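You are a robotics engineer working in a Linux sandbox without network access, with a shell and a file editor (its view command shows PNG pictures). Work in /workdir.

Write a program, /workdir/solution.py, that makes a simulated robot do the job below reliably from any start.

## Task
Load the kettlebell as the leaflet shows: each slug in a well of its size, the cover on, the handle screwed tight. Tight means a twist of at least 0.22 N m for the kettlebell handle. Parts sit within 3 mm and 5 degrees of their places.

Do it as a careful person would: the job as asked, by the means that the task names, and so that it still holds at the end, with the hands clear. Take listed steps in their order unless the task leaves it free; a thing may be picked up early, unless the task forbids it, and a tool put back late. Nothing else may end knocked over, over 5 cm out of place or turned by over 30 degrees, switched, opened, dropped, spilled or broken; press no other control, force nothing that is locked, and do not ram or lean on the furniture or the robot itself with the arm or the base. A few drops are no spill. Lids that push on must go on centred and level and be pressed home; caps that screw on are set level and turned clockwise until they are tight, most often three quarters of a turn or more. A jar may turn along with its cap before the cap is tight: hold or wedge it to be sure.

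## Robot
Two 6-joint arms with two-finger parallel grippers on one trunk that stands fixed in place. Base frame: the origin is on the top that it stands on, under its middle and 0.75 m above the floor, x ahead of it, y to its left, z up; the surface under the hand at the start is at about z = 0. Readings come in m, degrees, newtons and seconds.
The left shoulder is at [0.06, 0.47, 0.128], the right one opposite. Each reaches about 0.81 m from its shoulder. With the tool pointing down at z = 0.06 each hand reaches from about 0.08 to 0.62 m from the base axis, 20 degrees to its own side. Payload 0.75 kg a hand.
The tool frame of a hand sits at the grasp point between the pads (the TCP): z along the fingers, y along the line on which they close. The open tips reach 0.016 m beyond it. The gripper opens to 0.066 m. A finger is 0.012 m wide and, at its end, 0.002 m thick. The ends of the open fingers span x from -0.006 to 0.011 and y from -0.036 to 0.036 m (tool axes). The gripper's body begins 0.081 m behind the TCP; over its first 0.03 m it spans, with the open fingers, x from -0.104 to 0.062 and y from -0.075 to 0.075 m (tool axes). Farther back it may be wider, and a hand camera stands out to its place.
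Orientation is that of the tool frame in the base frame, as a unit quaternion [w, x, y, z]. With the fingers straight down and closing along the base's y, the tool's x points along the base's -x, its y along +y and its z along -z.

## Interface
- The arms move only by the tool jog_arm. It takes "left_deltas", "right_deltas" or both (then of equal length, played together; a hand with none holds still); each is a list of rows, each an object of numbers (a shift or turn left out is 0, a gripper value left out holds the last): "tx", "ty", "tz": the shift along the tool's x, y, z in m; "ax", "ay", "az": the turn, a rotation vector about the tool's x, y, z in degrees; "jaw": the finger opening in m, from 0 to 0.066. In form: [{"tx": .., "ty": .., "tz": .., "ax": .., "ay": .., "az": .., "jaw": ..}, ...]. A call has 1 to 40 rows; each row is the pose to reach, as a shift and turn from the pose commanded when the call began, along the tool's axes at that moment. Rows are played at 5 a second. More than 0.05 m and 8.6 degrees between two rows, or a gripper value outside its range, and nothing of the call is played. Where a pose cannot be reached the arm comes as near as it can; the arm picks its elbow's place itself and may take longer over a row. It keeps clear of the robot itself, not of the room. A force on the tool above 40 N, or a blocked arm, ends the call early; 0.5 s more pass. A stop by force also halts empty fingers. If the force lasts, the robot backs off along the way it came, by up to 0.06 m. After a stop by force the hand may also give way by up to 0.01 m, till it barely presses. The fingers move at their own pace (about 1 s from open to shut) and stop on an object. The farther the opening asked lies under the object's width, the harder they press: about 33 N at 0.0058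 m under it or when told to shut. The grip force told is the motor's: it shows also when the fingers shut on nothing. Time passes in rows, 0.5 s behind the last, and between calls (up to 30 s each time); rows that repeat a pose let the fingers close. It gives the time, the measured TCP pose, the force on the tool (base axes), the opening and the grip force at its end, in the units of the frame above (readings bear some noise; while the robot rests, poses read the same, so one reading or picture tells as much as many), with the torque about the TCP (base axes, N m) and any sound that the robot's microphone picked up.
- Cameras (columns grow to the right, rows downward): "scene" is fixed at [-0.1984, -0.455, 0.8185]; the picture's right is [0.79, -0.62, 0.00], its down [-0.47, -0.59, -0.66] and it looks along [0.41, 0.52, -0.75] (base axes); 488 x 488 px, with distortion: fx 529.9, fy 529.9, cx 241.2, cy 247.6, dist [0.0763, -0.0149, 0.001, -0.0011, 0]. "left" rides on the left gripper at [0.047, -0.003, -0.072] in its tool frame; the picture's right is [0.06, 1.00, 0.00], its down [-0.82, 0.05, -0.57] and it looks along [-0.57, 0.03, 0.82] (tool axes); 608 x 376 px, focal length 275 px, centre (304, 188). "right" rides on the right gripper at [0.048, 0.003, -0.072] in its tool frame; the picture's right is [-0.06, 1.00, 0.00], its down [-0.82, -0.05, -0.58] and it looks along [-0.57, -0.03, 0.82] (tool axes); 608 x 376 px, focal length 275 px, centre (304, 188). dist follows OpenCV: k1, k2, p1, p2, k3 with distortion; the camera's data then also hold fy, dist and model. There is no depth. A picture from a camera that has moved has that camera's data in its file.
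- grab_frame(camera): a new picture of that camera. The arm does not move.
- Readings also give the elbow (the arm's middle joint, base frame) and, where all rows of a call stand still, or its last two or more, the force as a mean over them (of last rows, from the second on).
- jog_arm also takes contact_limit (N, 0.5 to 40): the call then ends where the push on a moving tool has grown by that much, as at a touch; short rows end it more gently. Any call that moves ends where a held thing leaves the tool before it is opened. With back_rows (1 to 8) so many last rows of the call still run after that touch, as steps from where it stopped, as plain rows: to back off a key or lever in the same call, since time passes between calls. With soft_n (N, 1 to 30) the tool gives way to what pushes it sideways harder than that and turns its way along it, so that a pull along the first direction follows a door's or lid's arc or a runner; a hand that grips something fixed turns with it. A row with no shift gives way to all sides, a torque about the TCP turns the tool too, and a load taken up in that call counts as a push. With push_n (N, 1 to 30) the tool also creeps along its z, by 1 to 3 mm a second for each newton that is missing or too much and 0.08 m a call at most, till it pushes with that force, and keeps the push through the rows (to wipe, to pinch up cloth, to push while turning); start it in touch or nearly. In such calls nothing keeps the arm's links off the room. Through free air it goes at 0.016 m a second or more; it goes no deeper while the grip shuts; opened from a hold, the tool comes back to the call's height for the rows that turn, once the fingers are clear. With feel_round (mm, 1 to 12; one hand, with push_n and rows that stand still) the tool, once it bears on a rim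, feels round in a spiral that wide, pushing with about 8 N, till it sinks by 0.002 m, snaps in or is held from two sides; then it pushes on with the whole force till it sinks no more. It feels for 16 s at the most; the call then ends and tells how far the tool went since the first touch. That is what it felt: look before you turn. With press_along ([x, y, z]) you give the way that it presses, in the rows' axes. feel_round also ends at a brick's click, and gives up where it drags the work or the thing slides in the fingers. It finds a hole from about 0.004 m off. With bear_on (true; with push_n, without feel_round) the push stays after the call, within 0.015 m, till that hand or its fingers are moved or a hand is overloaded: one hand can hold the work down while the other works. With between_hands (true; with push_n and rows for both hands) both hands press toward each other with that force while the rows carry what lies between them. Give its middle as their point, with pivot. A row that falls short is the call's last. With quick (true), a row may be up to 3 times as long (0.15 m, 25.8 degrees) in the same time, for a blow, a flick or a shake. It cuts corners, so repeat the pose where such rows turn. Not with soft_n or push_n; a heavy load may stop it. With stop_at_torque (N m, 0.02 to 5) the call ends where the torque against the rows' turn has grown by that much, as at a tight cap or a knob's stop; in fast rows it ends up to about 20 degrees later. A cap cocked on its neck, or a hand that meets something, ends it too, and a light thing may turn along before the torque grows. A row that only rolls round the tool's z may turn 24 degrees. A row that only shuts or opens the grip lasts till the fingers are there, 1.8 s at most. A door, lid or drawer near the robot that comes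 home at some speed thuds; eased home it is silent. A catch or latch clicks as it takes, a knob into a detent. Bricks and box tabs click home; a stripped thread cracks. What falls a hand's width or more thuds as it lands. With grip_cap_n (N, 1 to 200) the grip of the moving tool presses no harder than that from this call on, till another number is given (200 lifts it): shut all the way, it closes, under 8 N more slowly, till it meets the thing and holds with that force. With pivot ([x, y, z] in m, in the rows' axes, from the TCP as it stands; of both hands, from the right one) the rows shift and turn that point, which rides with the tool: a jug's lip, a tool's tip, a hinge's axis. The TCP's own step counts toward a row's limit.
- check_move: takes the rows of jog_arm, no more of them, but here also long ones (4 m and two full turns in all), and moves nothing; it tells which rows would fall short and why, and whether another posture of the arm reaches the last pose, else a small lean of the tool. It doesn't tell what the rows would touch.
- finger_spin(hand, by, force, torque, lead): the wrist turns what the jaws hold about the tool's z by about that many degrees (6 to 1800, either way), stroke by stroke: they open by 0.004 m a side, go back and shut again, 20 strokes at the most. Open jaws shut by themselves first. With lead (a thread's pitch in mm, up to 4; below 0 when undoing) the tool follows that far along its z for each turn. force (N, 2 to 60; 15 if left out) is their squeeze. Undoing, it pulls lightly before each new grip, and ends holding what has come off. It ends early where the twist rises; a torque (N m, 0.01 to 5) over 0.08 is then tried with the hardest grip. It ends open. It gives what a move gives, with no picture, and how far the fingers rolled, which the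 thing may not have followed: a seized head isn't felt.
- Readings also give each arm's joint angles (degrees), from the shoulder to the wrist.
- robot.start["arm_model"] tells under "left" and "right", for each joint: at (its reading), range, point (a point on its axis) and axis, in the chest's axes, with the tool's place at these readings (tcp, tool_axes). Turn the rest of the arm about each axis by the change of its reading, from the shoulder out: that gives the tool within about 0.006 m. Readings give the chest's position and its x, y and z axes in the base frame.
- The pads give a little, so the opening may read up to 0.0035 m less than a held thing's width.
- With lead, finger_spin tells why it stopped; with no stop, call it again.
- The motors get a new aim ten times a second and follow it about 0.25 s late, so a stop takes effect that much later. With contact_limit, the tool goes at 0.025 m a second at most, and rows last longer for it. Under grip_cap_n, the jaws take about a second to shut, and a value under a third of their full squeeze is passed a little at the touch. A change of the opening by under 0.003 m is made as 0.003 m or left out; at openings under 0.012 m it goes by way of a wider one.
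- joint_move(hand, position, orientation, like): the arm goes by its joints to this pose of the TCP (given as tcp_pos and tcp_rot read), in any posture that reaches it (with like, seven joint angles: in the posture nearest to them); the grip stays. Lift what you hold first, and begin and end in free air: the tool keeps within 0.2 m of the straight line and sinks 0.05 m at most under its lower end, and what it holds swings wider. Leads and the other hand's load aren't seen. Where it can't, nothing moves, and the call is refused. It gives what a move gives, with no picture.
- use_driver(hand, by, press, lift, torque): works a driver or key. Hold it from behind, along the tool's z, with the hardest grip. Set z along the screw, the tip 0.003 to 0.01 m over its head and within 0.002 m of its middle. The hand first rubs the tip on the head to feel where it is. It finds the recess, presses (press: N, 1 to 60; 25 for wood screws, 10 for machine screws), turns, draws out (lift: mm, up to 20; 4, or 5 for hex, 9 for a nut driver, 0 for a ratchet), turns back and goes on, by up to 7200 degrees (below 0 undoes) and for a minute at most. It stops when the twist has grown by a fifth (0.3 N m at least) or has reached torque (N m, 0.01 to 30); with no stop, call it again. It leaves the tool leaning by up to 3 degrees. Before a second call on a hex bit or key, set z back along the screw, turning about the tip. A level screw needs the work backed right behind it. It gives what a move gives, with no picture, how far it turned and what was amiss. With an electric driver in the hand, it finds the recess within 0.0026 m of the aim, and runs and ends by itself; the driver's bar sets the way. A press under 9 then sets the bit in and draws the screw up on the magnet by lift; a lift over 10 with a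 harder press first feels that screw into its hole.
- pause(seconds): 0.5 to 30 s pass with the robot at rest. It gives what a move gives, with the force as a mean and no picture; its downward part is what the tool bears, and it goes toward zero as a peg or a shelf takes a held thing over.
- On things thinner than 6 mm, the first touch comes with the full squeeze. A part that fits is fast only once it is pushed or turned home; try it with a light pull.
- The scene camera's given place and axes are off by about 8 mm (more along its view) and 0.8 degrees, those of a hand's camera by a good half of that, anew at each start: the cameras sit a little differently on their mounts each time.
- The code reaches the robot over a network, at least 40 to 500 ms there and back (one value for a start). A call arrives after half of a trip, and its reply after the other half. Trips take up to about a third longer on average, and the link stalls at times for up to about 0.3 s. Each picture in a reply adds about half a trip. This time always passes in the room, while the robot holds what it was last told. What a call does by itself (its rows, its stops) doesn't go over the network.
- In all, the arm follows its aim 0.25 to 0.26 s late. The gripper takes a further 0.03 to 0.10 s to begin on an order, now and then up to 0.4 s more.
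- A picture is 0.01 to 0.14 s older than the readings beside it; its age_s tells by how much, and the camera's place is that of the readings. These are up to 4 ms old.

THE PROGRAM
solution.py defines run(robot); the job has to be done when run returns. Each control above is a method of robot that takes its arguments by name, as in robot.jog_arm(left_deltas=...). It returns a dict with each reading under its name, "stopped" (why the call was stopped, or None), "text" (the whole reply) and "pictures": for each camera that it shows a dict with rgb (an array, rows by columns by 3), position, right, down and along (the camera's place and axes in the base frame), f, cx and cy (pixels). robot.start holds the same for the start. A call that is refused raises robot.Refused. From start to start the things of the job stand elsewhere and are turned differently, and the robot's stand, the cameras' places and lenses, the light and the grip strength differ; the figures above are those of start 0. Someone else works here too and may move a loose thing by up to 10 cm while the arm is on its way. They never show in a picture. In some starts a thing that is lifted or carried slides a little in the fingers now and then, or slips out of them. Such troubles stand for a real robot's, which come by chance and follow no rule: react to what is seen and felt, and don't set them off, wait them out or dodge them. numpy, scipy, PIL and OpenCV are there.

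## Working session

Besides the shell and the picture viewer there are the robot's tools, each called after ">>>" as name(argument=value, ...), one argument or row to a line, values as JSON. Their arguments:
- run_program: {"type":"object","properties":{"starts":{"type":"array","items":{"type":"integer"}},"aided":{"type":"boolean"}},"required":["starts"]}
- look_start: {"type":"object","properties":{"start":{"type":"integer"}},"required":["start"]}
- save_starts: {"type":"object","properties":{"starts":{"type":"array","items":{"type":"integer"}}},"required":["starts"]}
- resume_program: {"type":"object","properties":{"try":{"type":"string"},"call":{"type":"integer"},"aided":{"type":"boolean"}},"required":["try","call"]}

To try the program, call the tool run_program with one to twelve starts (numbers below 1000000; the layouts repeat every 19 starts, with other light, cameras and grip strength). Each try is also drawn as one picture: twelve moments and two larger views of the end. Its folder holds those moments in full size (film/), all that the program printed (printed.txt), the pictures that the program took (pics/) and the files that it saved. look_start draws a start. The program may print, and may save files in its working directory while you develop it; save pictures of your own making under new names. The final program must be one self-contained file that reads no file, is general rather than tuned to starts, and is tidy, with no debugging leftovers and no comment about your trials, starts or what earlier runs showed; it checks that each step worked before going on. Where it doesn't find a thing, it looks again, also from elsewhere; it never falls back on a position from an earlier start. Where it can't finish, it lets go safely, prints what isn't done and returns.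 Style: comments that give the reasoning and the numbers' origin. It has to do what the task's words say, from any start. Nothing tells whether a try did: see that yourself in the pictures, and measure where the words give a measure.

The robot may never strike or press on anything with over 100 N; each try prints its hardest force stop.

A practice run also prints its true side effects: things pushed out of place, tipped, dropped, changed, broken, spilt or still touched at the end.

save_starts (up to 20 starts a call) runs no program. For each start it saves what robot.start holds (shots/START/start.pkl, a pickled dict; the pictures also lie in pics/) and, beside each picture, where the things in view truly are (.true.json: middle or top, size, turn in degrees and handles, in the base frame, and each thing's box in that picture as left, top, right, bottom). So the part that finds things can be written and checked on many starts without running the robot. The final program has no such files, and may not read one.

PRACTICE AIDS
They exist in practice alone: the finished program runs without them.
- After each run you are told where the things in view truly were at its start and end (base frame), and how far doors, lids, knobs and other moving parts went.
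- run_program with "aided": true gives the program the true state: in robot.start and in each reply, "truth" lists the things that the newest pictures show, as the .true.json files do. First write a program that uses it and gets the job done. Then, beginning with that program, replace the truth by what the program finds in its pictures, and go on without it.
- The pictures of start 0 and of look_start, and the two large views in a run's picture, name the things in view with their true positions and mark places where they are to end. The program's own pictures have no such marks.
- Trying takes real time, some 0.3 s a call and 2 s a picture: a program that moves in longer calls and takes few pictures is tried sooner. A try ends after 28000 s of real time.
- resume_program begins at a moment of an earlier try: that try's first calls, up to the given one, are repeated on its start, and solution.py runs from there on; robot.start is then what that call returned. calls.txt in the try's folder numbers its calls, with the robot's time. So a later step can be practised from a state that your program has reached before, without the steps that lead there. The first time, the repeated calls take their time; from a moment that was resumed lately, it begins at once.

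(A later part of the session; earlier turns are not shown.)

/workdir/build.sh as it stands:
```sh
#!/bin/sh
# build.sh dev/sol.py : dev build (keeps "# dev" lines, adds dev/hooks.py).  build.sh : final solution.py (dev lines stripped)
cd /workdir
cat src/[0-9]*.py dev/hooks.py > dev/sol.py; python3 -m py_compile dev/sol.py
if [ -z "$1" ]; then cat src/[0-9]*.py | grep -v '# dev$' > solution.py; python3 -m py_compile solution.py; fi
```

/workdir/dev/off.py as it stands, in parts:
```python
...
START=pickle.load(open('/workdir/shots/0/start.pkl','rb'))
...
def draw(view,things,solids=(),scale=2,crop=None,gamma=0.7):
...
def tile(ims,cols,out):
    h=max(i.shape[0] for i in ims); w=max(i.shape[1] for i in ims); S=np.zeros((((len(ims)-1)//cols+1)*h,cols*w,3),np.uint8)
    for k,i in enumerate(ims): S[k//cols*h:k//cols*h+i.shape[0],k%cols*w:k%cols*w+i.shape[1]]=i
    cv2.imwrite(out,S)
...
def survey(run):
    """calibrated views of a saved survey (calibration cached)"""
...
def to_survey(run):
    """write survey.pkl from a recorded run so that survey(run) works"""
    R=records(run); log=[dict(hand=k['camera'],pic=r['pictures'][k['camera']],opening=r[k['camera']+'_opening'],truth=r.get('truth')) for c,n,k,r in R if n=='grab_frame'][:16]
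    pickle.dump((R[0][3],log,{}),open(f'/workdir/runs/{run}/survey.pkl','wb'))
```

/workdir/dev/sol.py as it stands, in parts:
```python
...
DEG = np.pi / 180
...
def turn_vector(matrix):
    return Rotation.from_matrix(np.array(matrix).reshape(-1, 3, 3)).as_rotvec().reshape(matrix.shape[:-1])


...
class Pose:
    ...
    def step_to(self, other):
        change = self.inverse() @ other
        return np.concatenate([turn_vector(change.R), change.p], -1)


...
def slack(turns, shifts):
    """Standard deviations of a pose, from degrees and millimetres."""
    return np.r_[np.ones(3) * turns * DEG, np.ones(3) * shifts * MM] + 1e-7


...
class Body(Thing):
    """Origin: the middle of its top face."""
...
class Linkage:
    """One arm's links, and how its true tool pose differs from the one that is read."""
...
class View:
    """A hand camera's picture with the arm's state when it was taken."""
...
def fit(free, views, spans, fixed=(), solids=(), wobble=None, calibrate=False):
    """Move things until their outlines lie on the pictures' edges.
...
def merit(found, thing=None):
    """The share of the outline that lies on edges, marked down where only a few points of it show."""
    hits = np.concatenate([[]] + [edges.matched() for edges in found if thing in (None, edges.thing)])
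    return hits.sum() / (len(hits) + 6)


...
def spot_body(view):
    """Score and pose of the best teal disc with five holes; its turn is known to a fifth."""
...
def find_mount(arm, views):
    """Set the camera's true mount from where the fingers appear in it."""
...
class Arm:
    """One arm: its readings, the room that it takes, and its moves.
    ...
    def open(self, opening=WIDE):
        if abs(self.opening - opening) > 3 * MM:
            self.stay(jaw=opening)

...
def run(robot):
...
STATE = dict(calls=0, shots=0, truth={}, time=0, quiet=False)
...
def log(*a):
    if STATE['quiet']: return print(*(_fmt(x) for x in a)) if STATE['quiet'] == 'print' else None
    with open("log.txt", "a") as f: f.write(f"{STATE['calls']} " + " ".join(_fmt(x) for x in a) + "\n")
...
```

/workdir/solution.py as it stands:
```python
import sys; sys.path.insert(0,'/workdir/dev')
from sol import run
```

```bash
cd /workdir && cat src/80_job.py dev/hooks.py dev/off.py dev/ed.py
```

```text
# ---------------------------------------------------------------- the job

class Job(Bench):
    PARTS = ["steel slug"] * 3 + ["brass slug"] * 2 + ["cover", "handle"]  # in the leaflet's order
    HOVER = 25 * MM
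    ELBOW_ROOM = 0.2  # a part this near may be in the way of a leaning hand
    SLIDE = 7 * MM  # a slug slides this last bit by itself, or the fingertips would press on the body

    def missing(self):
        return collections.Counter(self.PARTS) - collections.Counter(part.name for part in self.fitted)

    def seats(self, part):
        """The free places on the body where the part belongs."""
        if isinstance(part, Slug):
            return np.array([well + (part.HALF - Body.DEPTH) * Z for well, radius in self.body.open_wells()
                             if 0 < radius - part.radius < 1.5 * MM])
        return scaled([Body.SHOULDER + Cover.TOP * isinstance(part, Handle)], Z)

    # ---- choosing the next step

    def plan_fitting(self, part):
        if part.pose.tilt > 30 * DEG:
            return None
        places = self.body.pose @ self.seats(part) + 10 * MM * Z
        return self.plan(part, *part.fitting_grips(), places, np.zeros(len(places)), Pose(),
                         part.CLEAR + self.HOVER - 10 * MM, part.TWIST)

    def plan_standing(self, part):
        return self.plan_move(part, part.standing(), self.plan_fitting)

    def plan_shifting(self, part):
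        """For a part that lies where the hand has no room to lean, as it must to stand it up."""
        return self.plan_move(part, part.lying(), self.plan_standing) if part.pose.tilt > 30 * DEG else None

    def plan_clearing(self, part):
        """Takes the nearest loose neighbour out of the hand's way."""
        for other in sorted(self.loose, key=lambda other: norm(other.pose.p - part.pose.p))[1:]:
            if norm(other.pose.p - part.pose.p) > self.ELBOW_ROOM:
                break
            rest = other.lying() if other.pose.tilt > 30 * DEG else other.standing()
            places, costs = self.free_spots(other, rest)
            costs[norm(places - part.pose.p) < self.ELBOW_ROOM + 0.02] = np.inf
            transfer = self.plan(other, *other.moving_grips(), places, costs, rest, self.LIFT)
            if transfer:
                return transfer
        return None

    def plan_move(self, part, rest, onward):
        """A Transfer to a free spot, such that `onward` then finds a next step."""
        places, costs = self.free_spots(part, rest)
        before = part.pose
        for _ in range(8):
            transfer = self.plan(part, *part.moving_grips(), places, costs, rest, self.LIFT)
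            if not transfer:
                break
            part.pose = transfer.goal
            works = onward(part)
            part.pose = before
            if works:
                return transfer
            costs[norm(places - (transfer.goal @ rest.inverse()).p) < 0.06] = np.inf
        return None

    def advance(self):
        """Fit the next part, or else take the most direct step toward that."""
        checkpoint(self)  # dev
        name = next(iter(self.missing()))
        parts = [part for part in self.loose if part.name == name]
        if not parts:
            raise Trouble(f"no {name} was found")
        for planner, step in ((self.plan_fitting, self.fit_part), (self.plan_standing, self.move),
                              (self.plan_shifting, self.move), (self.plan_clearing, self.move)):
            transfers = list(filter(None, map(planner, parts)))
            if transfers:
                return step(min(transfers, key=lambda transfer: transfer.cost))
        raise Trouble(f"the {name} can't be reached")

    # ---- fitting a part

    def fit_part(self, transfer):
        arm, part = transfer.arm, transfer.part
        seat = min(self.seats(part), key=lambda seat: norm(self.body.pose @ seat - transfer.goal.p))
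        self.pick(transfer)
        watcher = self.watcher(arm)
        arrival = Pose(transfer.goal.R, self.body.pose @ seat + (part.CLEAR + self.HOVER) * Z)
        self.travel(arm, arm.links.angles(arrival @ transfer.grip))
        try:
            self.insert(arm, seat)
        except Trouble:
            # If it slipped out over its seat, it may well have dropped into it.
            if arm.holds():
                raise
        self.release(arm)
        place = Pose(frame(Z, part.pose.R[:, 0] @ self.body.pose.R), seat + part.PROUD * Z)
        self.body.filled.append(seat)
        if not self.sits(part, place, watcher):
            self.body.filled.pop()
            raise Trouble(f"the {part.name} is not in its place")
        self.loose.remove(part)
        self.fitted[part] = place
        self.place_body(self.body.pose)

    def insert(self, arm, seat):
        part = arm.load

        def over(height):
            return arm.holding_at(self.body.pose @ Pose(p=seat + height * Z))

        def height():
            return self.body.pose.local(part.pose.p)[2] - seat[2]

        for _ in range(5):
            arm.line(over(part.CLEAR + 18 * MM), 0.3)
            self.measure(arm, over_body=True)
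            arm.creep(over(part.ENTRY + 3 * MM), -Z, 0.7 * MM)
            # The arm is so soft that it presses with under 10 N if the part catches on the rim.
            arm.line(over(part.ENTRY - 11 * MM), 0.1)
            log("in", (self.body.pose.local(part.pose.p) - seat) / MM - part.ENTRY / MM * Z, arm.force)  # dev
            if height() < part.ENTRY - 4 * MM:
                break
            arm.line(over(part.CLEAR + 35 * MM), 0.3)
        else:
            raise Trouble(f"the {part.name} would not go in")
        if part.TWIST:
            hub = Pose(p=part.pose.p)
            twist = level(scaled(np.linspace(0, -2 * MM, 12), Z), np.linspace(0, -part.TWIST, 12))
            arm.follow(hub @ twist @ hub.inverse() @ arm.tool, 0.7)
        else:
            end = self.SLIDE if isinstance(part, Slug) else 0.0
            for aim in (end + part.ENTRY / 3, end, end - 3 * MM):
                if height() > end + 2 * MM:
                    arm.line(over(aim), 0.15)
        log("home", (self.body.pose.local(part.pose.p) - seat) / MM, arm.force)  # dev

    def sits(self, part, place, arm):
        """Whether the part is within 3 mm and 5 degrees of its place; in doubt it looks from elsewhere."""
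        # A slug is upright if it is in its well at all, and that shows from above.
        for elevation in [None] * isinstance(part, Slug) + [20 * DEG, 40 * DEG]:
            part.pose = wanted = self.body.pose @ place
            if elevation:
                self.park(self.other(arm))
            views = self.look_round(arm, wanted.p, elevation) if elevation else [arm.picture()]
            seen = self.refit_on_body(part, views, 2 if elevation else 0.1, np.array([0.3, 0.3, 4]), (8, 6, 4, 3, 2, 2))
            log("sits", seen, (part.pose.p - wanted.p) / MM, part.pose.tilt / DEG); truth(part.name, "body")  # dev
            if seen and norm(part.pose.p - wanted.p) < 3 * MM and part.pose.tilt < 5 * DEG:
                return True
        return False

    # ---- screwing the handle
    # The open fingers stand astride the bar and turn it like a fork. Unlike a grip,
    # they let the handle follow its thread and can't drag the body about.

    RISE = 45 * MM  # lifts the fingertips clear over the bar
    BACKLASH = 50 * DEG  # from square to the bar until both open fingers touch it
    TIGHT = 0.3  # N m: the 0.22 that are asked, and a third more
    # The thread takes over eight half turns. The last are slow, since a stop comes 0.25 s late.
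    STROKES = np.array([10] * 7 + [2.5] * 6) * DEG

    def fork(self, handle):
        """A hand and its pose astride the bar, as upright as its reach allows."""
        bar = handle.pose @ (Handle.BAR * Z)
        arm = min(self.arms, key=lambda arm: norm(arm.links.shoulder - bar))
        back = unit((arm.links.shoulder - bar) * [1, 1, 0])
        for lean in np.arange(0, 25, 2) * DEG:
            pose = Pose(frame(-np.cos(lean) * Z - np.sin(lean) * back, back), bar).backed(-4 * MM)
            if arm.links.room(arm.links.angles(pose.backed(self.RISE))) > 0:
                return arm, pose
        raise Trouble("the handle is out of reach")

    def stroke(self, arm, handle, axis, step):
        """Half a turn, `step` in each row; returns whether the handle withstood the twist twice."""
        def rolled():
            return arm.links.sense * arm.q[5]

        checkpoint(self)  # dev
        # Under the cover the body is round, so the handle's turn stands for that of the whole.
        if not self.follow_body([arm.picture()], 15, (30, 20, 12, 8, 4, 2, 2)):
            raise Trouble("the kettlebell is not where it was")
        truth("handle", "body")  # dev
        limit = Linkage.HIGH[5]
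        bar = handle.pose.R[:, 0] @ arm.tool.R
        square = (rolled() + np.arctan2(bar[1], bar[0]) + limit) % np.pi - limit
        arm.roll(square - rolled())
        astride = Pose(frame(axis, arm.tool.R[:, 0]), handle.pose @ (Handle.BAR * Z)).backed(-4 * MM)
        arm.creep(astride, axis, 2 * MM, 3)
        # The stroke leaves room for a slow second try, since a jolt may stop the first.
        tight = (arm.roll(limit - 20 * DEG - square, step, stop_at_torque=self.TIGHT)
                 and arm.roll(20 * DEG, 1.5 * DEG, stop_at_torque=self.TIGHT))
        log("stroke", square / DEG, rolled() / DEG, tight, arm.torque @ arm.read.axis, arm.force, (arm.tool.p - astride.p) / MM)  # dev
        turned = max(rolled() - square - self.BACKLASH, 0)
        self.place_body(self.body.pose @ level(0 * Z, -turned))
        arm.roll(square + turned - rolled())
        arm.line(arm.tool.backed(self.RISE), 0.5)
        return bool(tight)

    def screw(self):
        handle = list(self.fitted)[-1]
        arm, fork = self.fork(handle)
        self.park(self.other(arm))
        self.travel(arm, arm.links.angles(fork.backed(self.RISE)))
        log("FORK", arm.side, 180 - fork.tilt / DEG)  # dev
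        if not any(self.stroke(arm, handle, fork.axis, step) for step in self.STROKES):
            raise Trouble("the handle does not get tight")
        # A handle that is cocked on its thread would be tight too, but with a gap under it.
        home = self.sits(handle, Pose(self.fitted[handle].R, self.seats(handle)[0]), arm)
        self.place_body(self.body.pose)
        if not home:
            raise Trouble("the handle is stuck above the cover")

    # ---- the whole job

    def work(self):
        """Go on from whatever state things are in; after a trouble, look anew."""
        for _ in range(10):
            try:
                self.survey(self.missing())
                while self.missing():
                    self.advance()
                self.screw()
                return True
            except self.troubles as trouble:
                print(f"Trouble: {trouble}.")
                log("TROUBLE", trouble, where(trouble))  # dev
                self.clear_hands()
        return False


def run(robot):
    robot = Proxy(robot)  # dev
    job = Job(robot)
    done = job.work()
    with contextlib.suppress(*job.troubles):
        job.park()
    if done:
        print("The kettlebell is loaded and its handle is tight.")
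    else:
        print("Not done:", ", ".join([f"{name} not fitted" for name in job.missing().elements()] + ["handle not tight"]))


# ---- dev hooks: log.txt and dNNN.jpg overlays in the run's folder
import os as _os, pickle as _pickle
U = np.array([DEG] * 3 + [MM] * 3)
STATE = dict(calls=0, shots=0, truth={}, time=0, quiet=False)
def _fmt(x):
    if isinstance(x, (float, np.floating)): return f"{x:.3f}" if abs(x) < 0.1 else f"{x:.2f}" if abs(x) < 10 else f"{x:.1f}"
    if isinstance(x, (list, tuple, np.ndarray)): return "[" + " ".join(_fmt(y) for y in x) + "]"
    return str(x)
def log(*a):
    if STATE['quiet']: return print(*(_fmt(x) for x in a)) if STATE['quiet'] == 'print' else None
    with open("log.txt", "a") as f: f.write(f"{STATE['calls']} " + " ".join(_fmt(x) for x in a) + "\n")
def overlay(view, things, solids, scale=2):
    im = cv2.resize((255 * (np.clip(view.rgb, 0, 255) / 255) ** 0.7).astype(np.uint8)[..., ::-1], None, fx=scale, fy=scale, interpolation=cv2.INTER_CUBIC)
    for t in things:
        e = Edges(t, view, list(things) + list(solids), 2); u, _ = view.project(t.pose @ e.local)
        for p, k in zip(u, e.matched()): cv2.circle(im, tuple(np.round((p * scale - 0.5) * 4).astype(int)), 8, (0, 255, 0) if k else (0, 0, 255), -1, cv2.LINE_AA, 2)
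    return im
def show(views, things, solids=()):
    if STATE['quiet']: return
    for k, v in enumerate(views[:3]):
        im = overlay(v, things, solids); cv2.putText(im, str(STATE['calls']), (5, 40), 0, 1.5, (0, 255, 255), 3)
        cv2.imwrite(f"d{STATE['calls']:04d}_{things[0].name[:2]}{k}.jpg", im, [cv2.IMWRITE_JPEG_QUALITY, 80])
def truth(*names):
    log("   truth", [(t['name'].split()[1], np.array(t['centre']) * 1000, t.get('yaw'), t.get('tilt')) for t in STATE['truth'] or [] if any(n in t['name'] for n in names)])
def checkpoint(job):
    if not STATE['quiet']: _pickle.dump(job, open(f"state_{STATE['calls']:04d}.pkl", "wb"))
def restore(robot, run, call):
    job = _pickle.load(open(f"/workdir/runs/{run}/state_{call:04d}.pkl", "rb")); STATE['calls'] = call; p = Proxy(robot)
    for a in job.arms: a.robot = p
    job.troubles = (Trouble, robot.Refused)
    return job
def _none(): return None
class Proxy:
    def __init__(s, robot):
        s._r = robot; s.start = robot.start; s.Refused = robot.Refused; STATE['truth'] = robot.start.get('truth')
        _pickle.dump((STATE['calls'], 'start', {}, dict(robot.start)), open("rec.pkl", "ab"))
    def __reduce_ex__(s, p): return (_none, ())
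    def __getattr__(s, name):
        def call(**k):
            r = getattr(s._r, name)(**k); STATE['calls'] += 1
            with open("rec.pkl", "ab") as f: _pickle.dump((STATE['calls'], name, k, dict(r)), f)
            if r.get('truth'): STATE['truth'] = r['truth']
            extra = [l for l in r['text'].split('\n') if name != 'grab_frame' and not l.startswith(('left', 'right', 'chest', 'time_s'))]
            if extra: log("   >>", " | ".join(extra)[:300].replace("; the commanded pose now lies on the row's line, as far along as the tool got", ""))
            return r
        return call
def where(e):
    import traceback; return '>'.join(f.name for f in traceback.extract_tb(e.__traceback__)[1:])
Bench.__getstate__ = lambda s: {k: v for k, v in s.__dict__.items() if k != 'troubles'}
import sys; sys.path.insert(0,'/workdir/dev')
from sol import *
import pickle,time
np.set_printoptions(precision=2,suppress=True,linewidth=180)
START=pickle.load(open('/workdir/shots/0/start.pkl','rb'))
class FakeRobot: start=START; Refused=KeyboardInterrupt
def FakeArm(h): return Arm(FakeRobot,h)
def draw(view,things,solids=(),scale=2,crop=None,gamma=0.7):
    im=cv2.resize((255*(np.clip(view.rgb,0,255)/255)**gamma).astype(np.uint8)[...,::-1],None,fx=scale,fy=scale,interpolation=cv2.INTER_CUBIC)
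    allp=[]
    for t in things:
        e=Edges(t,view,list(things)+list(solids),2); u,_=view.project(t.pose@e.local); m=e.matched(); allp.append(u)
        for p,k in zip(u,m): cv2.circle(im,tuple(np.round((p*scale-0.5)*4).astype(int)),7,(0,255,0) if k else (0,0,255),-1,cv2.LINE_AA,2)
    if crop:
        u=np.vstack(allp); c=((u.min(0)+u.max(0))/2*scale) if len(u) else np.array([100,100])
        im=cv2.getRectSubPix(im,(crop,crop),(float(round(c[0])),float(round(c[1]))))
    return im
def tile(ims,cols,out):
    h=max(i.shape[0] for i in ims); w=max(i.shape[1] for i in ims); S=np.zeros((((len(ims)-1)//cols+1)*h,cols*w,3),np.uint8)
    for k,i in enumerate(ims): S[k//cols*h:k//cols*h+i.shape[0],k%cols*w:k%cols*w+i.shape[1]]=i
    cv2.imwrite(out,S)
def load5(run):
    log=pickle.load(open(f'/workdir/runs/{run}/log.pkl','rb')); arms={h:FakeArm(h) for h in ('left','right')}
    views=[View(arms[l['hand']],l['pic'],l['read'][l['hand']+'_opening']) for l in log[1:] if l['read'][l['hand']+'_opening']>0.01]
    return arms,views,log[0]['truth']
import glob,os
def survey(run):
    """calibrated views of a saved survey (calibration cached)"""
    d=glob.glob(f'/workdir/runs/{run}')[0]; start,log,g=pickle.load(open(d+'/survey.pkl','rb'))
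    class Rb: pass
    Rb.start=start; arms={h:Arm(Rb,h) for h in ('left','right')}
    views=[View(arms[l['hand']],l['pic'],l['opening']) for l in log]
    T={}
    for l in log+[start,g]:
        for t in l.get('truth') or []: T[t['name'],tuple(np.round(t['centre'],2))]=t
    T=list(T.values())
    if os.path.exists(d+'/calib.pkl'):
        A,W,bp,op=pickle.load(open(d+'/calib.pkl','rb'))
        for h,(m,e) in A.items(): arms[h].mount,arms[h].links.error=m,e
        for v,w in zip(views,W): v.wobble=w; v.place(); v.mask_fingers()
        body,board=Body(bp),Board(op)
    else:
        for a in arms.values(): find_mount(a,[v for v in views if v.arm is a])
        body,board,f=calibrate(views); print(run,agreement(f,body),agreement(f,board))
        pickle.dump(({h:(a.mount,a.links.error) for h,a in arms.items()},[v.wobble for v in views],body.pose,board.pose),open(d+'/calib.pkl','wb'))
    return arms,views,T,body,board
RUNS=[os.path.basename(os.path.dirname(p)) for p in sorted(glob.glob('/workdir/runs/*/survey.pkl'))]
def gauge(T,body):
    b=[t for t in T if t['name']=='kettlebell body'][0]
    return body.pose@level(np.r_[b['centre'][:2],Body.HEIGHT],b['yaw']*DEG).inverse()
PAL=np.array([[255,0,255],[0,0,0],[160,160,0],[200,200,200],[120,180,220],[0,220,255],[0,0,255]],np.uint8)
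def greys(arms,views,board):
    for a in arms.values(): a.grey=board_colour(board,[v for v in views if v.arm is a])
STATE['quiet']=True
def records(run):
    out=[]
    with open(glob.glob(f'/workdir/runs/{run}/rec.pkl')[0],'rb') as f:
        while True:
            try:
                c,n,k,r=pickle.load(f); last={**(out[-1][3] if out else {}),**r}; out.append((c,n,k,last))
            except EOFError: return out
def state(run,call): return pickle.load(open(glob.glob(f'/workdir/runs/{run}/state_{call:04d}.pkl')[0],'rb'))
def rec_views(run,arms,mask=True):
    V={}
    for c,name,k,r in records(run):
        if name=='grab_frame' and k['camera']!='scene':
            a=[a for a in arms if a.side==k['camera']][0]; v=View(a,r['pictures'][a.side],r[a.side+'_opening']); v.truth=r.get('truth'); v.reply=r; V[c]=v
            if mask: v.mask_fingers()
    return V
def to_survey(run):
    """write survey.pkl from a recorded run so that survey(run) works"""
    R=records(run); log=[dict(hand=k['camera'],pic=r['pictures'][k['camera']],opening=r[k['camera']+'_opening'],truth=r.get('truth')) for c,n,k,r in R if n=='grab_frame'][:16]
    pickle.dump((R[0][3],log,{}),open(f'/workdir/runs/{run}/survey.pkl','wb'))
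def sub(f,a,b,n=1):
    import glob; f=glob.glob(f'/workdir/src/{f}*')[0] if isinstance(f,int) else f
    s=open(f).read(); assert s.count(a)==n,(f,a,s.count(a)); open(f,'w').write(s.replace(a,b))
def between(f,a,b,new):
    """replace from the start of a up to the start of b (None: end of file)"""
    import glob; f=glob.glob(f'/workdir/src/{f}*')[0]
    s=open(f).read(); assert s.count(a)==1,(f,a,s.count(a)); i=s.index(a); j=len(s) if b is None else s.index(b,i+1); open(f,'w').write(s[:i]+new+s[j:])
```

```bash
cd /workdir && cp -r src /tmp/src_014 && ./build.sh && wc -l solution.py && grep -n "log(\|show(\|truth(\|checkpoint(\|Proxy" solution.py; cat dev/par.sh dev/collect.py dev/dry.py dev/tile.py; ls runs
```

```text
1942 solution.py
#!/bin/bash
# par.sh script.py : runs it on all saved surveys, on two cores
cd /workdir; ./build.sh dev/sol.py; cd dev; export OMP_NUM_THREADS=1
R=($(ls -d ../runs/${2:-*}/survey.pkl | cut -d/ -f3)); n=$(( (${#R[@]}+1)/2 ))
python3 $1 ${R[@]:0:$n} > /tmp/a.txt 2>&1 & python3 $1 ${R[@]:$n} > /tmp/b.txt 2>&1; wait; cat /tmp/a.txt /tmp/b.txt
from off import *
for r in sys.argv[1:]:
    arms,views,T,body,board=survey(r); greys(arms,views,board); t0=time.time()
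    F=Finder(views,board,[Level(0),board,Trunk(Pose())]); t1=time.time(); p=F.body(Assembly(body,{})); t2=time.time(); lf=F.leaflet(); cl=F.cloth()
    found=F.cover(1)+F.handle(1)+F.slugs('brass',2)+F.slugs('steel',3)
    pickle.dump((found,lf,cl),open(f'/workdir/runs/{r}/found.pkl','wb')); print(r,len(found),np.array([t.merit for t in found]),(body.pose.step_to(p)/U)[2:5],round(t2-t1),round(time.time()-t0))
"""kinematic dry run of the planning on saved surveys / true layouts"""
from off import *
import sol,traceback
def play(self,readings,jaw=None,**o):
    Q=np.vstack([self.q,readings]); s=self.links.forward(Q[:-1]).step_to(self.links.forward(Q[1:])); STATE['calls']+=1; STATE['time']+=0.2*len(readings)+0.7
    if norm(s[:,:2]).max()>6.5*DEG or norm(s[:,3:]).max()>0.036: print('   big row',norm(s[:,:3]).max()/DEG,norm(s[:,3:]).max())
    if self.links.room(readings).min()<-8*DEG: print('   beyond limit',readings[self.links.room(readings).argmin()]/DEG,traceback.extract_stack()[-4].name)
    self.q=readings[-1]; self.reply=dict(self.reply,stopped=None)
    if jaw is not None: self.opening=min(max(jaw,self.want),0.066)
    if self.load: self.load.pose=self.tool@self.grip
Arm.play=play
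class FV:
    def __init__(s,a): s.arm=a; s.camera=a.tool@a.mount
Arm.picture=lambda a:FV(a)
Bench.search_grip=Bench.refit=Bench.refit_on_body=Bench.follow_body=lambda *a,**k:True
pick=Bench.pick
def p2(s,t): t.arm.want=t.part.width; s.trace.append(f"{t.part.name[:2]}{t.arm.side[0].upper()}{180-(t.part.pose@t.alike@t.grip).tilt/DEG:.0f}>{180-(t.goal@t.grip).tilt/DEG:.0f}{chr(95)*int(t.goal.tilt>1)}:{t.cost:.1f}"); pick(s,t)
Bench.pick=p2
def job_of(r):
    arms,views,T,body,board=survey(r); found,lf,cl=pickle.load(open(f'/workdir/runs/{r}/found.pkl','rb'))
    J=Job(FakeRobot); J.body,J.board,J.loose=body,board,found; J.fixtures=[Level(0),Trunk(Pose()),board,lf,*cl]; J.trace=[]
    for a in J.arms: a.q=Arm.PARKED.copy()
    return J
if __name__=='__main__':
  for r in sys.argv[1:]:
    J=job_of(r); t0=time.time(); STATE['calls']=STATE['time']=0
    try:
        while J.missing(): J.advance()
        J.park()
    except Trouble as e: J.trace.append('TROUBLE '+str(e)+' '+'>'.join(f.name for f in traceback.extract_tb(e.__traceback__)[2:]))
    print(r[4:],*J.trace,STATE['calls'],round(STATE['time']),round(time.time()-t0),flush=True)
import sys,cv2,numpy as np
cols=int(sys.argv[1]); ims=[cv2.imread(f) for f in sys.argv[2:]]; w=1600//cols
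ims=[cv2.resize(i,(w,int(i.shape[0]*w/i.shape[1])),interpolation=cv2.INTER_AREA) for i in ims]; h=max(i.shape[0] for i in ims)
S=np.zeros((((len(ims)-1)//cols+1)*h,cols*w,3),np.uint8)
for k,i in enumerate(ims): S[k//cols*h:k//cols*h+i.shape[0],k%cols*w:k%cols*w+w]=i
cv2.imwrite('/workdir/v/a.jpg',S,[cv2.IMWRITE_JPEG_QUALITY,90])
002_start2
003_start0
004_start17
004_start3
004_start5
005_start10
005_start13
005_start2
005_start25
006_start2
007_start2
008_start20
008_start23
008_start24
008_start26
008_start30
008_start31
008_start32
008_start33
008_start34
008_start37
009_start17
010_start16
010_start17
010_start9
011_start17
012_start17
012_start20
012_start34
013_start38
013_start41
013_start44
013_start45
014_start39
014_start42
014_start43
014_start49
014_start50
014_start52
```

>>> run_program(
  starts=[46,47],
)

```text
start 46: the program ran to its end; ended at 2200 s after 785 calls; force stops 0; side effects: none; picture: runs/015_start46/film.png
truly, at the start (base frame, m): kettlebell body middle [0.211, -0.063, 0.075], turned -95.0 degrees; thick steel slug middle [0.204, 0.188, 0.046], turned 109.0 degrees; thin brass slug middle [0.105, 0.181, 0.011], turned -96.0 degrees; thick steel slug middle [0.393, 0.112, 0.046], turned -23.0 degrees; thick steel slug middle [0.35, -0.034, 0.046], turned -8.0 degrees; thin brass slug middle [0.351, -0.091, 0.046], turned -81.0 degrees; kettlebell cover middle [0.145, -0.221, 0.035], turned -178.0 degrees; kettlebell handle middle [0.325, -0.256, 0.028], turned 101.0 degrees; kettlebell board middle [0.25, -0.066, 0.011], turned -95.0 degrees; kettlebell leaflet middle [0.513, -0.085, 0.133], turned -95.0 degrees; red gym shorts middle [0.451, 0.38, 0.032], its own corners (two of the hem, then the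 upper outer ends) [[0.409, 0.392, 0.001], [0.409, 0.268, 0.002], [0.514, 0.257, 0.006], [0.549, 0.383, 0.002]], the middle of its top edge [0.473, 0.303, 0.001], 18% lying open
truly, at the end (base frame, m): kettlebell body middle [0.211, -0.063, 0.075], turned -95.0 degrees; thick steel slug middle [0.182, -0.037, 0.07], turned 90.0 degrees; thin brass slug middle [0.225, -0.028, 0.07], turned 150.0 degrees; thick steel slug middle [0.178, -0.082, 0.07], turned -24.0 degrees; thick steel slug middle [0.249, -0.066, 0.07], turned -19.0 degrees; thin brass slug middle [0.351, -0.091, 0.046], turned -81.0 degrees; kettlebell cover middle [0.145, -0.221, 0.035], turned -178.0 degrees; kettlebell handle middle [0.326, -0.256, 0.028], turned 101.0 degrees; red gym shorts middle [0.451, 0.38, 0.032], its own corners (two of the hem, then the upper outer ends) [[0.409, 0.392, 0.001], [0.409, 0.268, 0.002], [0.514, 0.257, 0.006], [0.549, 0.383, 0.002]], the middle of its top edge [0.473, 0.303, 0.001], 18% lying open; kettlebell leaflet middle [0.513, -0.085, 0.133], turned -95.0 degrees
Trouble: the kettlebell's body was not found.
Trouble: no steel slug was found.
Trouble: no steel slug was found.
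Trouble: no steel slug was found.
Trouble: no brass slug was found.
Trouble: no brass slug was found.
Trouble: the kettlebell's body was not found.
Trouble: no brass slug was found.
Trouble: no brass slug was found.
Trouble: no brass slug was found.
Not done: brass slug not fitted, cover not fitted, handle not fitted, handle not tight

start 47: the program ran to its end; ended at 530 s after 275 calls; force stops 0; side effects: none; picture: runs/015_start47/film.png
truly, at the start (base frame, m): kettlebell body middle [0.242, 0.016, 0.075], turned 93.0 degrees; thick steel slug middle [0.087, 0.135, 0.046], turned -114.0 degrees; thin brass slug middle [0.142, 0.199, 0.046], turned -103.0 degrees; thick steel slug middle [0.304, 0.198, 0.046], turned -41.0 degrees; thick steel slug middle [0.251, 0.21, 0.046], turned -24.0 degrees; thin brass slug middle [0.216, 0.136, 0.046], turned -75.0 degrees; kettlebell cover middle [0.117, -0.235, 0.033], turned 32.0 degrees; kettlebell handle middle [0.297, -0.171, 0.074], turned -85.0 degrees; kettlebell leaflet middle [0.477, 0.034, 0.133], turned -85.0 degrees; kettlebell board middle [0.213, -0.013, 0.011], turned -85.0 degrees; red gym shorts middle [0.335, 0.461, 0.032], its own corners (two of the hem, then the upper outer ends) [[0.292, 0.466, 0.001], [0.312, 0.344, 0.002], [0.418, 0.351, 0.006], [0.432, 0.481, 0.002]], the middle of its top edge [0.37, 0.389, 0.001], 18% lying open
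truly, at the end (base frame, m): kettlebell body middle [0.242, 0.016, 0.075], turned 93.0 degrees; kettlebell cover middle [0.242, 0.016, 0.103], turned 17.0 degrees; kettlebell handle middle [0.242, 0.016, 0.188], turned -71.0 degrees; red gym shorts middle [0.335, 0.461, 0.032], its own corners (two of the hem, then the upper outer ends) [[0.292, 0.466, 0.001], [0.312, 0.344, 0.002], [0.418, 0.351, 0.006], [0.432, 0.481, 0.002]], the middle of its top edge [0.37, 0.389, 0.001], 18% lying open
The kettlebell is loaded and its handle is tight.
```

```bash
cd /workdir && ls runs/015_start46 runs/015_start46/pics | head -50; python3 dev/tile.py 4 $(ls runs/015_start46/pics/*.png | grep -v scene | sed -n 3,18p)
```

```text
runs/015_start46:
calls.txt
film
film.png
pics
printed.txt
solution.py

runs/015_start46/pics:
000_left.json
000_left.png
000_right.json
000_right.png
000_scene.json
000_scene.png
004_left.json
004_left.png
006_left.json
006_left.png
009_left.json
009_left.png
012_left.json
012_left.png
014_left.json
014_left.png
017_left.json
017_left.png
019_left.json
019_left.png
022_left.json
022_left.png
026_right.json
026_right.png
029_right.json
029_right.png
032_right.json
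032_right.png
034_right.json
034_right.png
037_right.json
037_right.png
040_right.json
040_right.png
042_right.json
042_right.png
045_right.json
045_right.png
049_left.json
049_left.png
052_left.json
```

View /workdir/v/a.jpg

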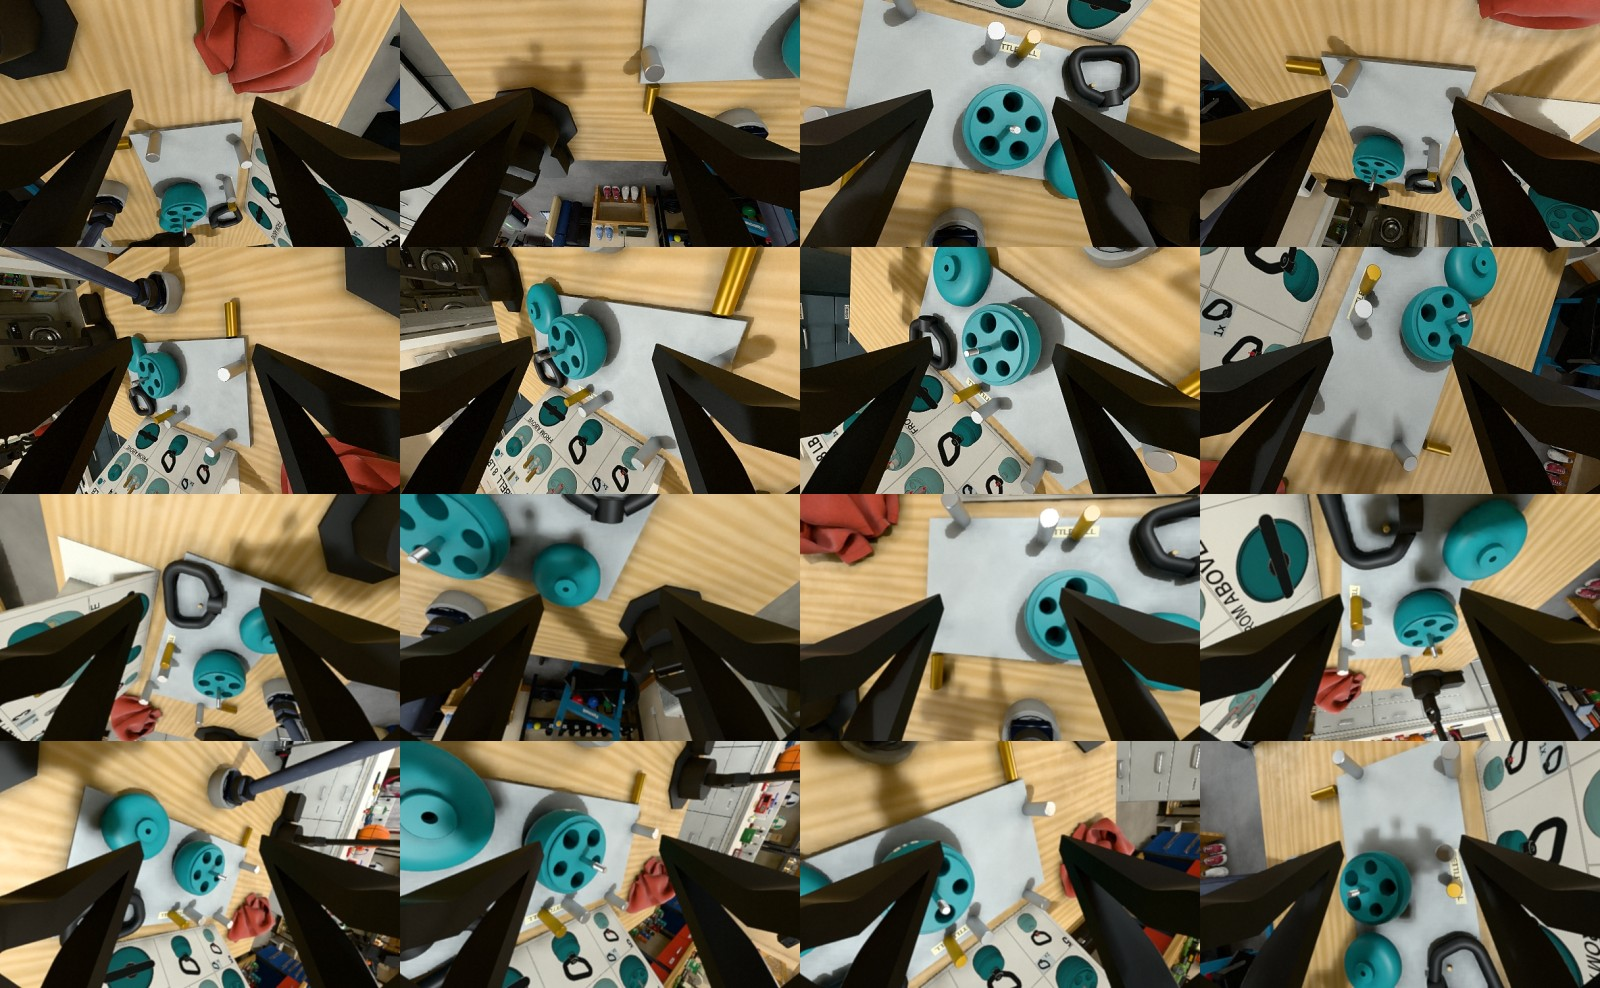

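```bash
cd /workdir && cat runs/015_start46/pics/004_left.json; head -5 runs/015_start46/calls.txt; ls shots; python3 - <<'P'
import pickle
s=pickle.load(open('/workdir/shots/0/start.pkl','rb')); print({k:v for k,v in s['pictures']['left'].items() if k!='rgb'})
P
```

```text
{"position": [0.3244, 0.4494, 0.3265], "right": [0.9755, -0.2023, 0.0869], "down": [-0.2141, -0.778, 0.5908], "along": [-0.0519, -0.5948, -0.8022], "f": 274.8, "cx": 304.0, "cy": 188.0, "age_s": 0.053}1 3.2 s jog_arm
2 8.1 s jog_arm
3 8.4 s grab_frame
4 12.9 s jog_arm
5 13.2 s grab_frame
0
1
10
11
12
13
14
15
16
17
18
2
3
4
5
6
7
8
9
{'position': array([0.2572, 0.1796, 0.3258]), 'right': array([-0.0586,  0.9983,  0.0105]), 'down': array([0.8207, 0.0422, 0.5699]), 'along': array([ 0.5685,  0.042 , -0.8217]), 'f': 274.8, 'cx': 304.0, 'cy': 188.0, 'age_s': 0.029}
```

>>> save_starts(
  starts=[46],
)

```text
shots/46: start.pkl, pics/000_scene.true.json, pics/000_right.true.json, pics/000_left.true.json
```

```bash
cd /workdir && cat >> dev/off.py <<'P'
def from_pics(run,count=16):
    """write survey.pkl from the pictures of an unlogged run (needs shots/START)"""
    import json
    d=f'/workdir/runs/{run}'; n=run.split('start')[1]; start=pickle.load(open(f'/workdir/shots/{n}/start.pkl','rb')); log=[]
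    for f in [f for f in sorted(glob.glob(d+'/pics/*.png')) if '/000_' not in f][:count]:
        pic={k:np.array(v) for k,v in json.load(open(f[:-3]+'json')).items()}; pic['rgb']=cv2.imread(f)[...,::-1].copy()
        log.append(dict(hand=f.split('_')[-1][:-4],pic=pic,opening=0.0659))
    T=[]
    for f in glob.glob(f'/workdir/shots/{n}/pics/*.true.json'):
        j=json.load(open(f)); T+=j if isinstance(j,list) else j.get('things',[])
    pickle.dump((start,log,dict(truth=T)),open(d+'/survey.pkl','wb'))
P
sed -i 's/agreement(/merit(/g' dev/off.py
cat > dev/t12.py <<'P'
from off import *
from_pics('015_start46')
STATE['quiet']='print'
arms,views,T,body,board=survey('015_start46')
print([(t['name'],t['centre'],t.get('yaw')) for t in T])
print(body.pose.p,turn_vector(body.pose.R)/DEG,board.pose.p,turn_vector(board.pose.R)/DEG)
for a in arms.values(): print(a.links.error/Linkage.SPREAD, a.given_mount.step_to(a.mount)/U)
tile([draw(v,[body,board],scale=1) for v in views],4,'/tmp/a.png')
P
cd dev && OMP_NUM_THREADS=1 python3 t12.py && python3 tile.py 1 /tmp/a.png
```

```text
015_start46 0.6257713248638839 0.44862745098039214
[('kettlebell body', [0.211, -0.063, 0.075], -95.0), ('thick steel slug', [0.204, 0.188, 0.046], 109.0), ('thin brass slug', [0.105, 0.181, 0.011], -96.0), ('thick steel slug', [0.393, 0.112, 0.046], -23.0), ('thick steel slug', [0.35, -0.034, 0.046], -8.0), ('thin brass slug', [0.351, -0.091, 0.046], -81.0), ('kettlebell cover', [0.145, -0.221, 0.035], -178.0), ('kettlebell handle', [0.325, -0.256, 0.028], 101.0), ('kettlebell board', [0.25, -0.066, 0.011], -95.0), ('kettlebell leaflet', [0.513, -0.085, 0.133], -95.0), ('red gym shorts', [0.451, 0.38, 0.032], None)]
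[ 0.21 -0.07  0.09] [ -0.    -0.   -95.49] [ 0.25 -0.07  0.01] [ 0.    0.   -5.45]
[-0.62  0.79 -0.51  0.46  0.2   0.16 -0.02  0.07 -0.32 -0.68 -0.35 -0.45  0.19 -0.53 -0.22  0.54  0.56  1.43 -0.01  2.54  0.18 -0.15] [-0.77  0.9  -0.    1.61 -2.85 -1.5 ]
[-2.27 -1.8   0.73  1.34 -0.24 -1.71  0.66  3.04  0.13  1.11  1.12 -4.2  -0.67  0.27  0.09  2.43 -2.5   1.66 -0.12 -0.07  0.36 -0.4 ] [-0.43 -0.26 -0.36 -1.51 -3.91 -2.25]
```

View /workdir/v/a.jpg

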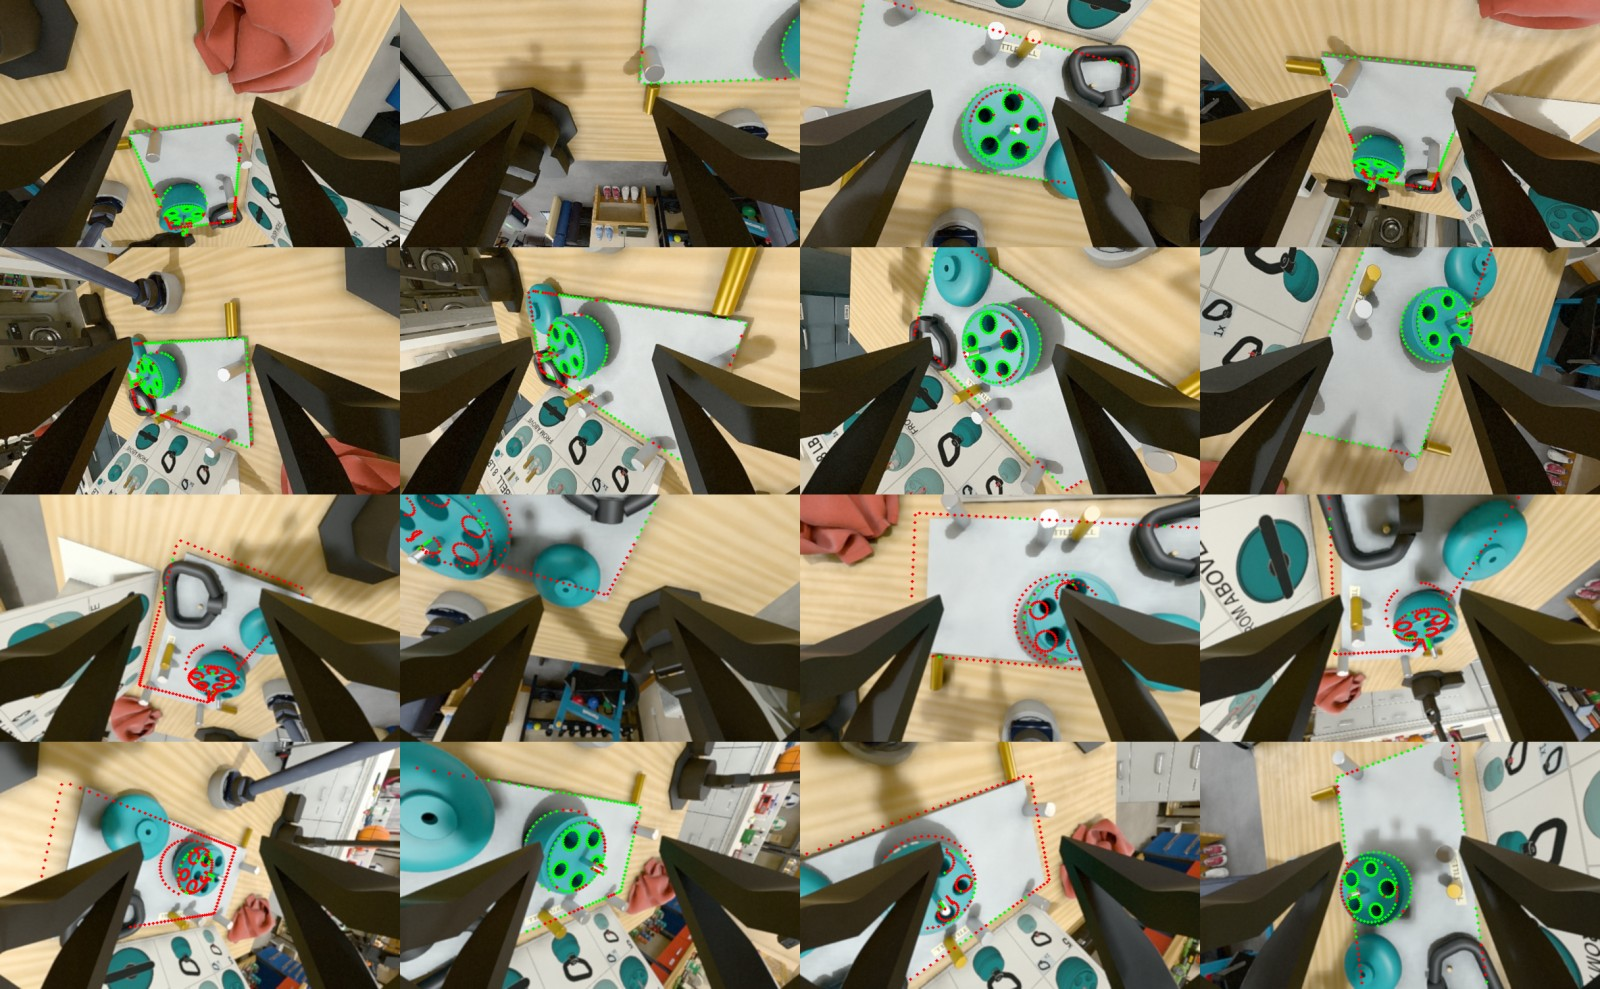

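```bash
cd /workdir && cat > dev/t12.py <<'P'
from off import *
def raw(run):
    d=f'/workdir/runs/{run}'; start,log,g=pickle.load(open(d+'/survey.pkl','rb'))
    class Rb: pass
    Rb.start=start; arms={h:Arm(Rb,h) for h in ('left','right')}
    views=[View(arms[l['hand']],l['pic'],l['opening']) for l in log]
    for a in arms.values(): find_mount(a,[v for v in views if v.arm is a])
    return arms,views
if __name__=='__main__':
  arms,views=raw('015_start46')
  for v in views:
    s,p=spot_body(v); b=Body(p); f=fit({b:slack(4,20)},[v],(5,4,2))
    print(v.arm.side,round(s,2),p.p*1000,turn_vector(p.R)[2]/DEG,round(merit(f),2),b.pose.p*1000,b.pose.tilt/DEG)
P
cd dev && OMP_NUM_THREADS=1 python3 t12.py; cat > t13.py <<'P'
from off import *
for r in sys.argv[1:]:
    if not os.path.exists(f'/workdir/runs/{r}/survey.pkl'): to_survey(r)
P
python3 t13.py $(ls ../runs | grep '^01[34]'); ls ../runs/*/survey.pkl | wc -l
```

```text
left 0.41 [212.  -24.   85.5] 48.0 0.83 [205.74 -57.99  69.32] 1.3496466545734065
left 0.13 [204.   82.   85.5] 24.0 0.09 [197.53  74.4   76.79] 3.4721380814956695
left 0.73 [214.  -66.   85.5] 48.0 0.69 [212.95 -67.96  84.9 ] 1.580127600197526
left 0.39 [216.  -30.   85.5] 48.0 0.79 [206.72 -60.45  71.07] 1.5529882339869434
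left 0.48 [208.  -32.   85.5] 48.0 0.82 [214.74 -61.34  67.53] 1.8165792430950385
left 0.43 [210.  -54.   85.5] 48.0 0.76 [213.36 -63.44  80.71] 2.936037041046792
left 0.39 [214.  -64.   85.5] 48.0 0.61 [215.32 -65.85  85.61] 2.9179165560277376
left 0.61 [222.  -54.   85.5] 48.0 0.66 [213.96 -57.75  77.67] 0.16864408281126805
right 0.26 [ 276.  -140.    85.5] 12.0 0.24 [ 267.06 -102.25   61.33] 5.436686127831402
right 0.17 [236.  -78.   85.5] 48.0 0.46 [227.66 -69.41  71.06] 2.389576361749609
right 0.35 [206.    4.   85.5] 12.0 0.17 [206.99   3.8   77.15] 2.6334318483251984
right 0.24 [ 274.  -134.    85.5] 18.000000000000004 0.11 [ 277.4  -141.17   90.46] 3.179103856478147
right 0.3 [ 206.  -114.    85.5] 48.0 0.46 [ 208.81 -106.36   78.93] 6.730652901156449
right 0.57 [210.  -80.   85.5] 48.0 0.46 [206.49 -83.43  90.27] 4.391226733073096
right 0.33 [264.  -34.   85.5] 12.0 0.27 [265.41 -32.53  85.17] 7.619904094076027
right 0.43 [218.  -66.   85.5] 48.0 0.67 [211.8  -67.14  77.52] 3.1655415030853877
24
```

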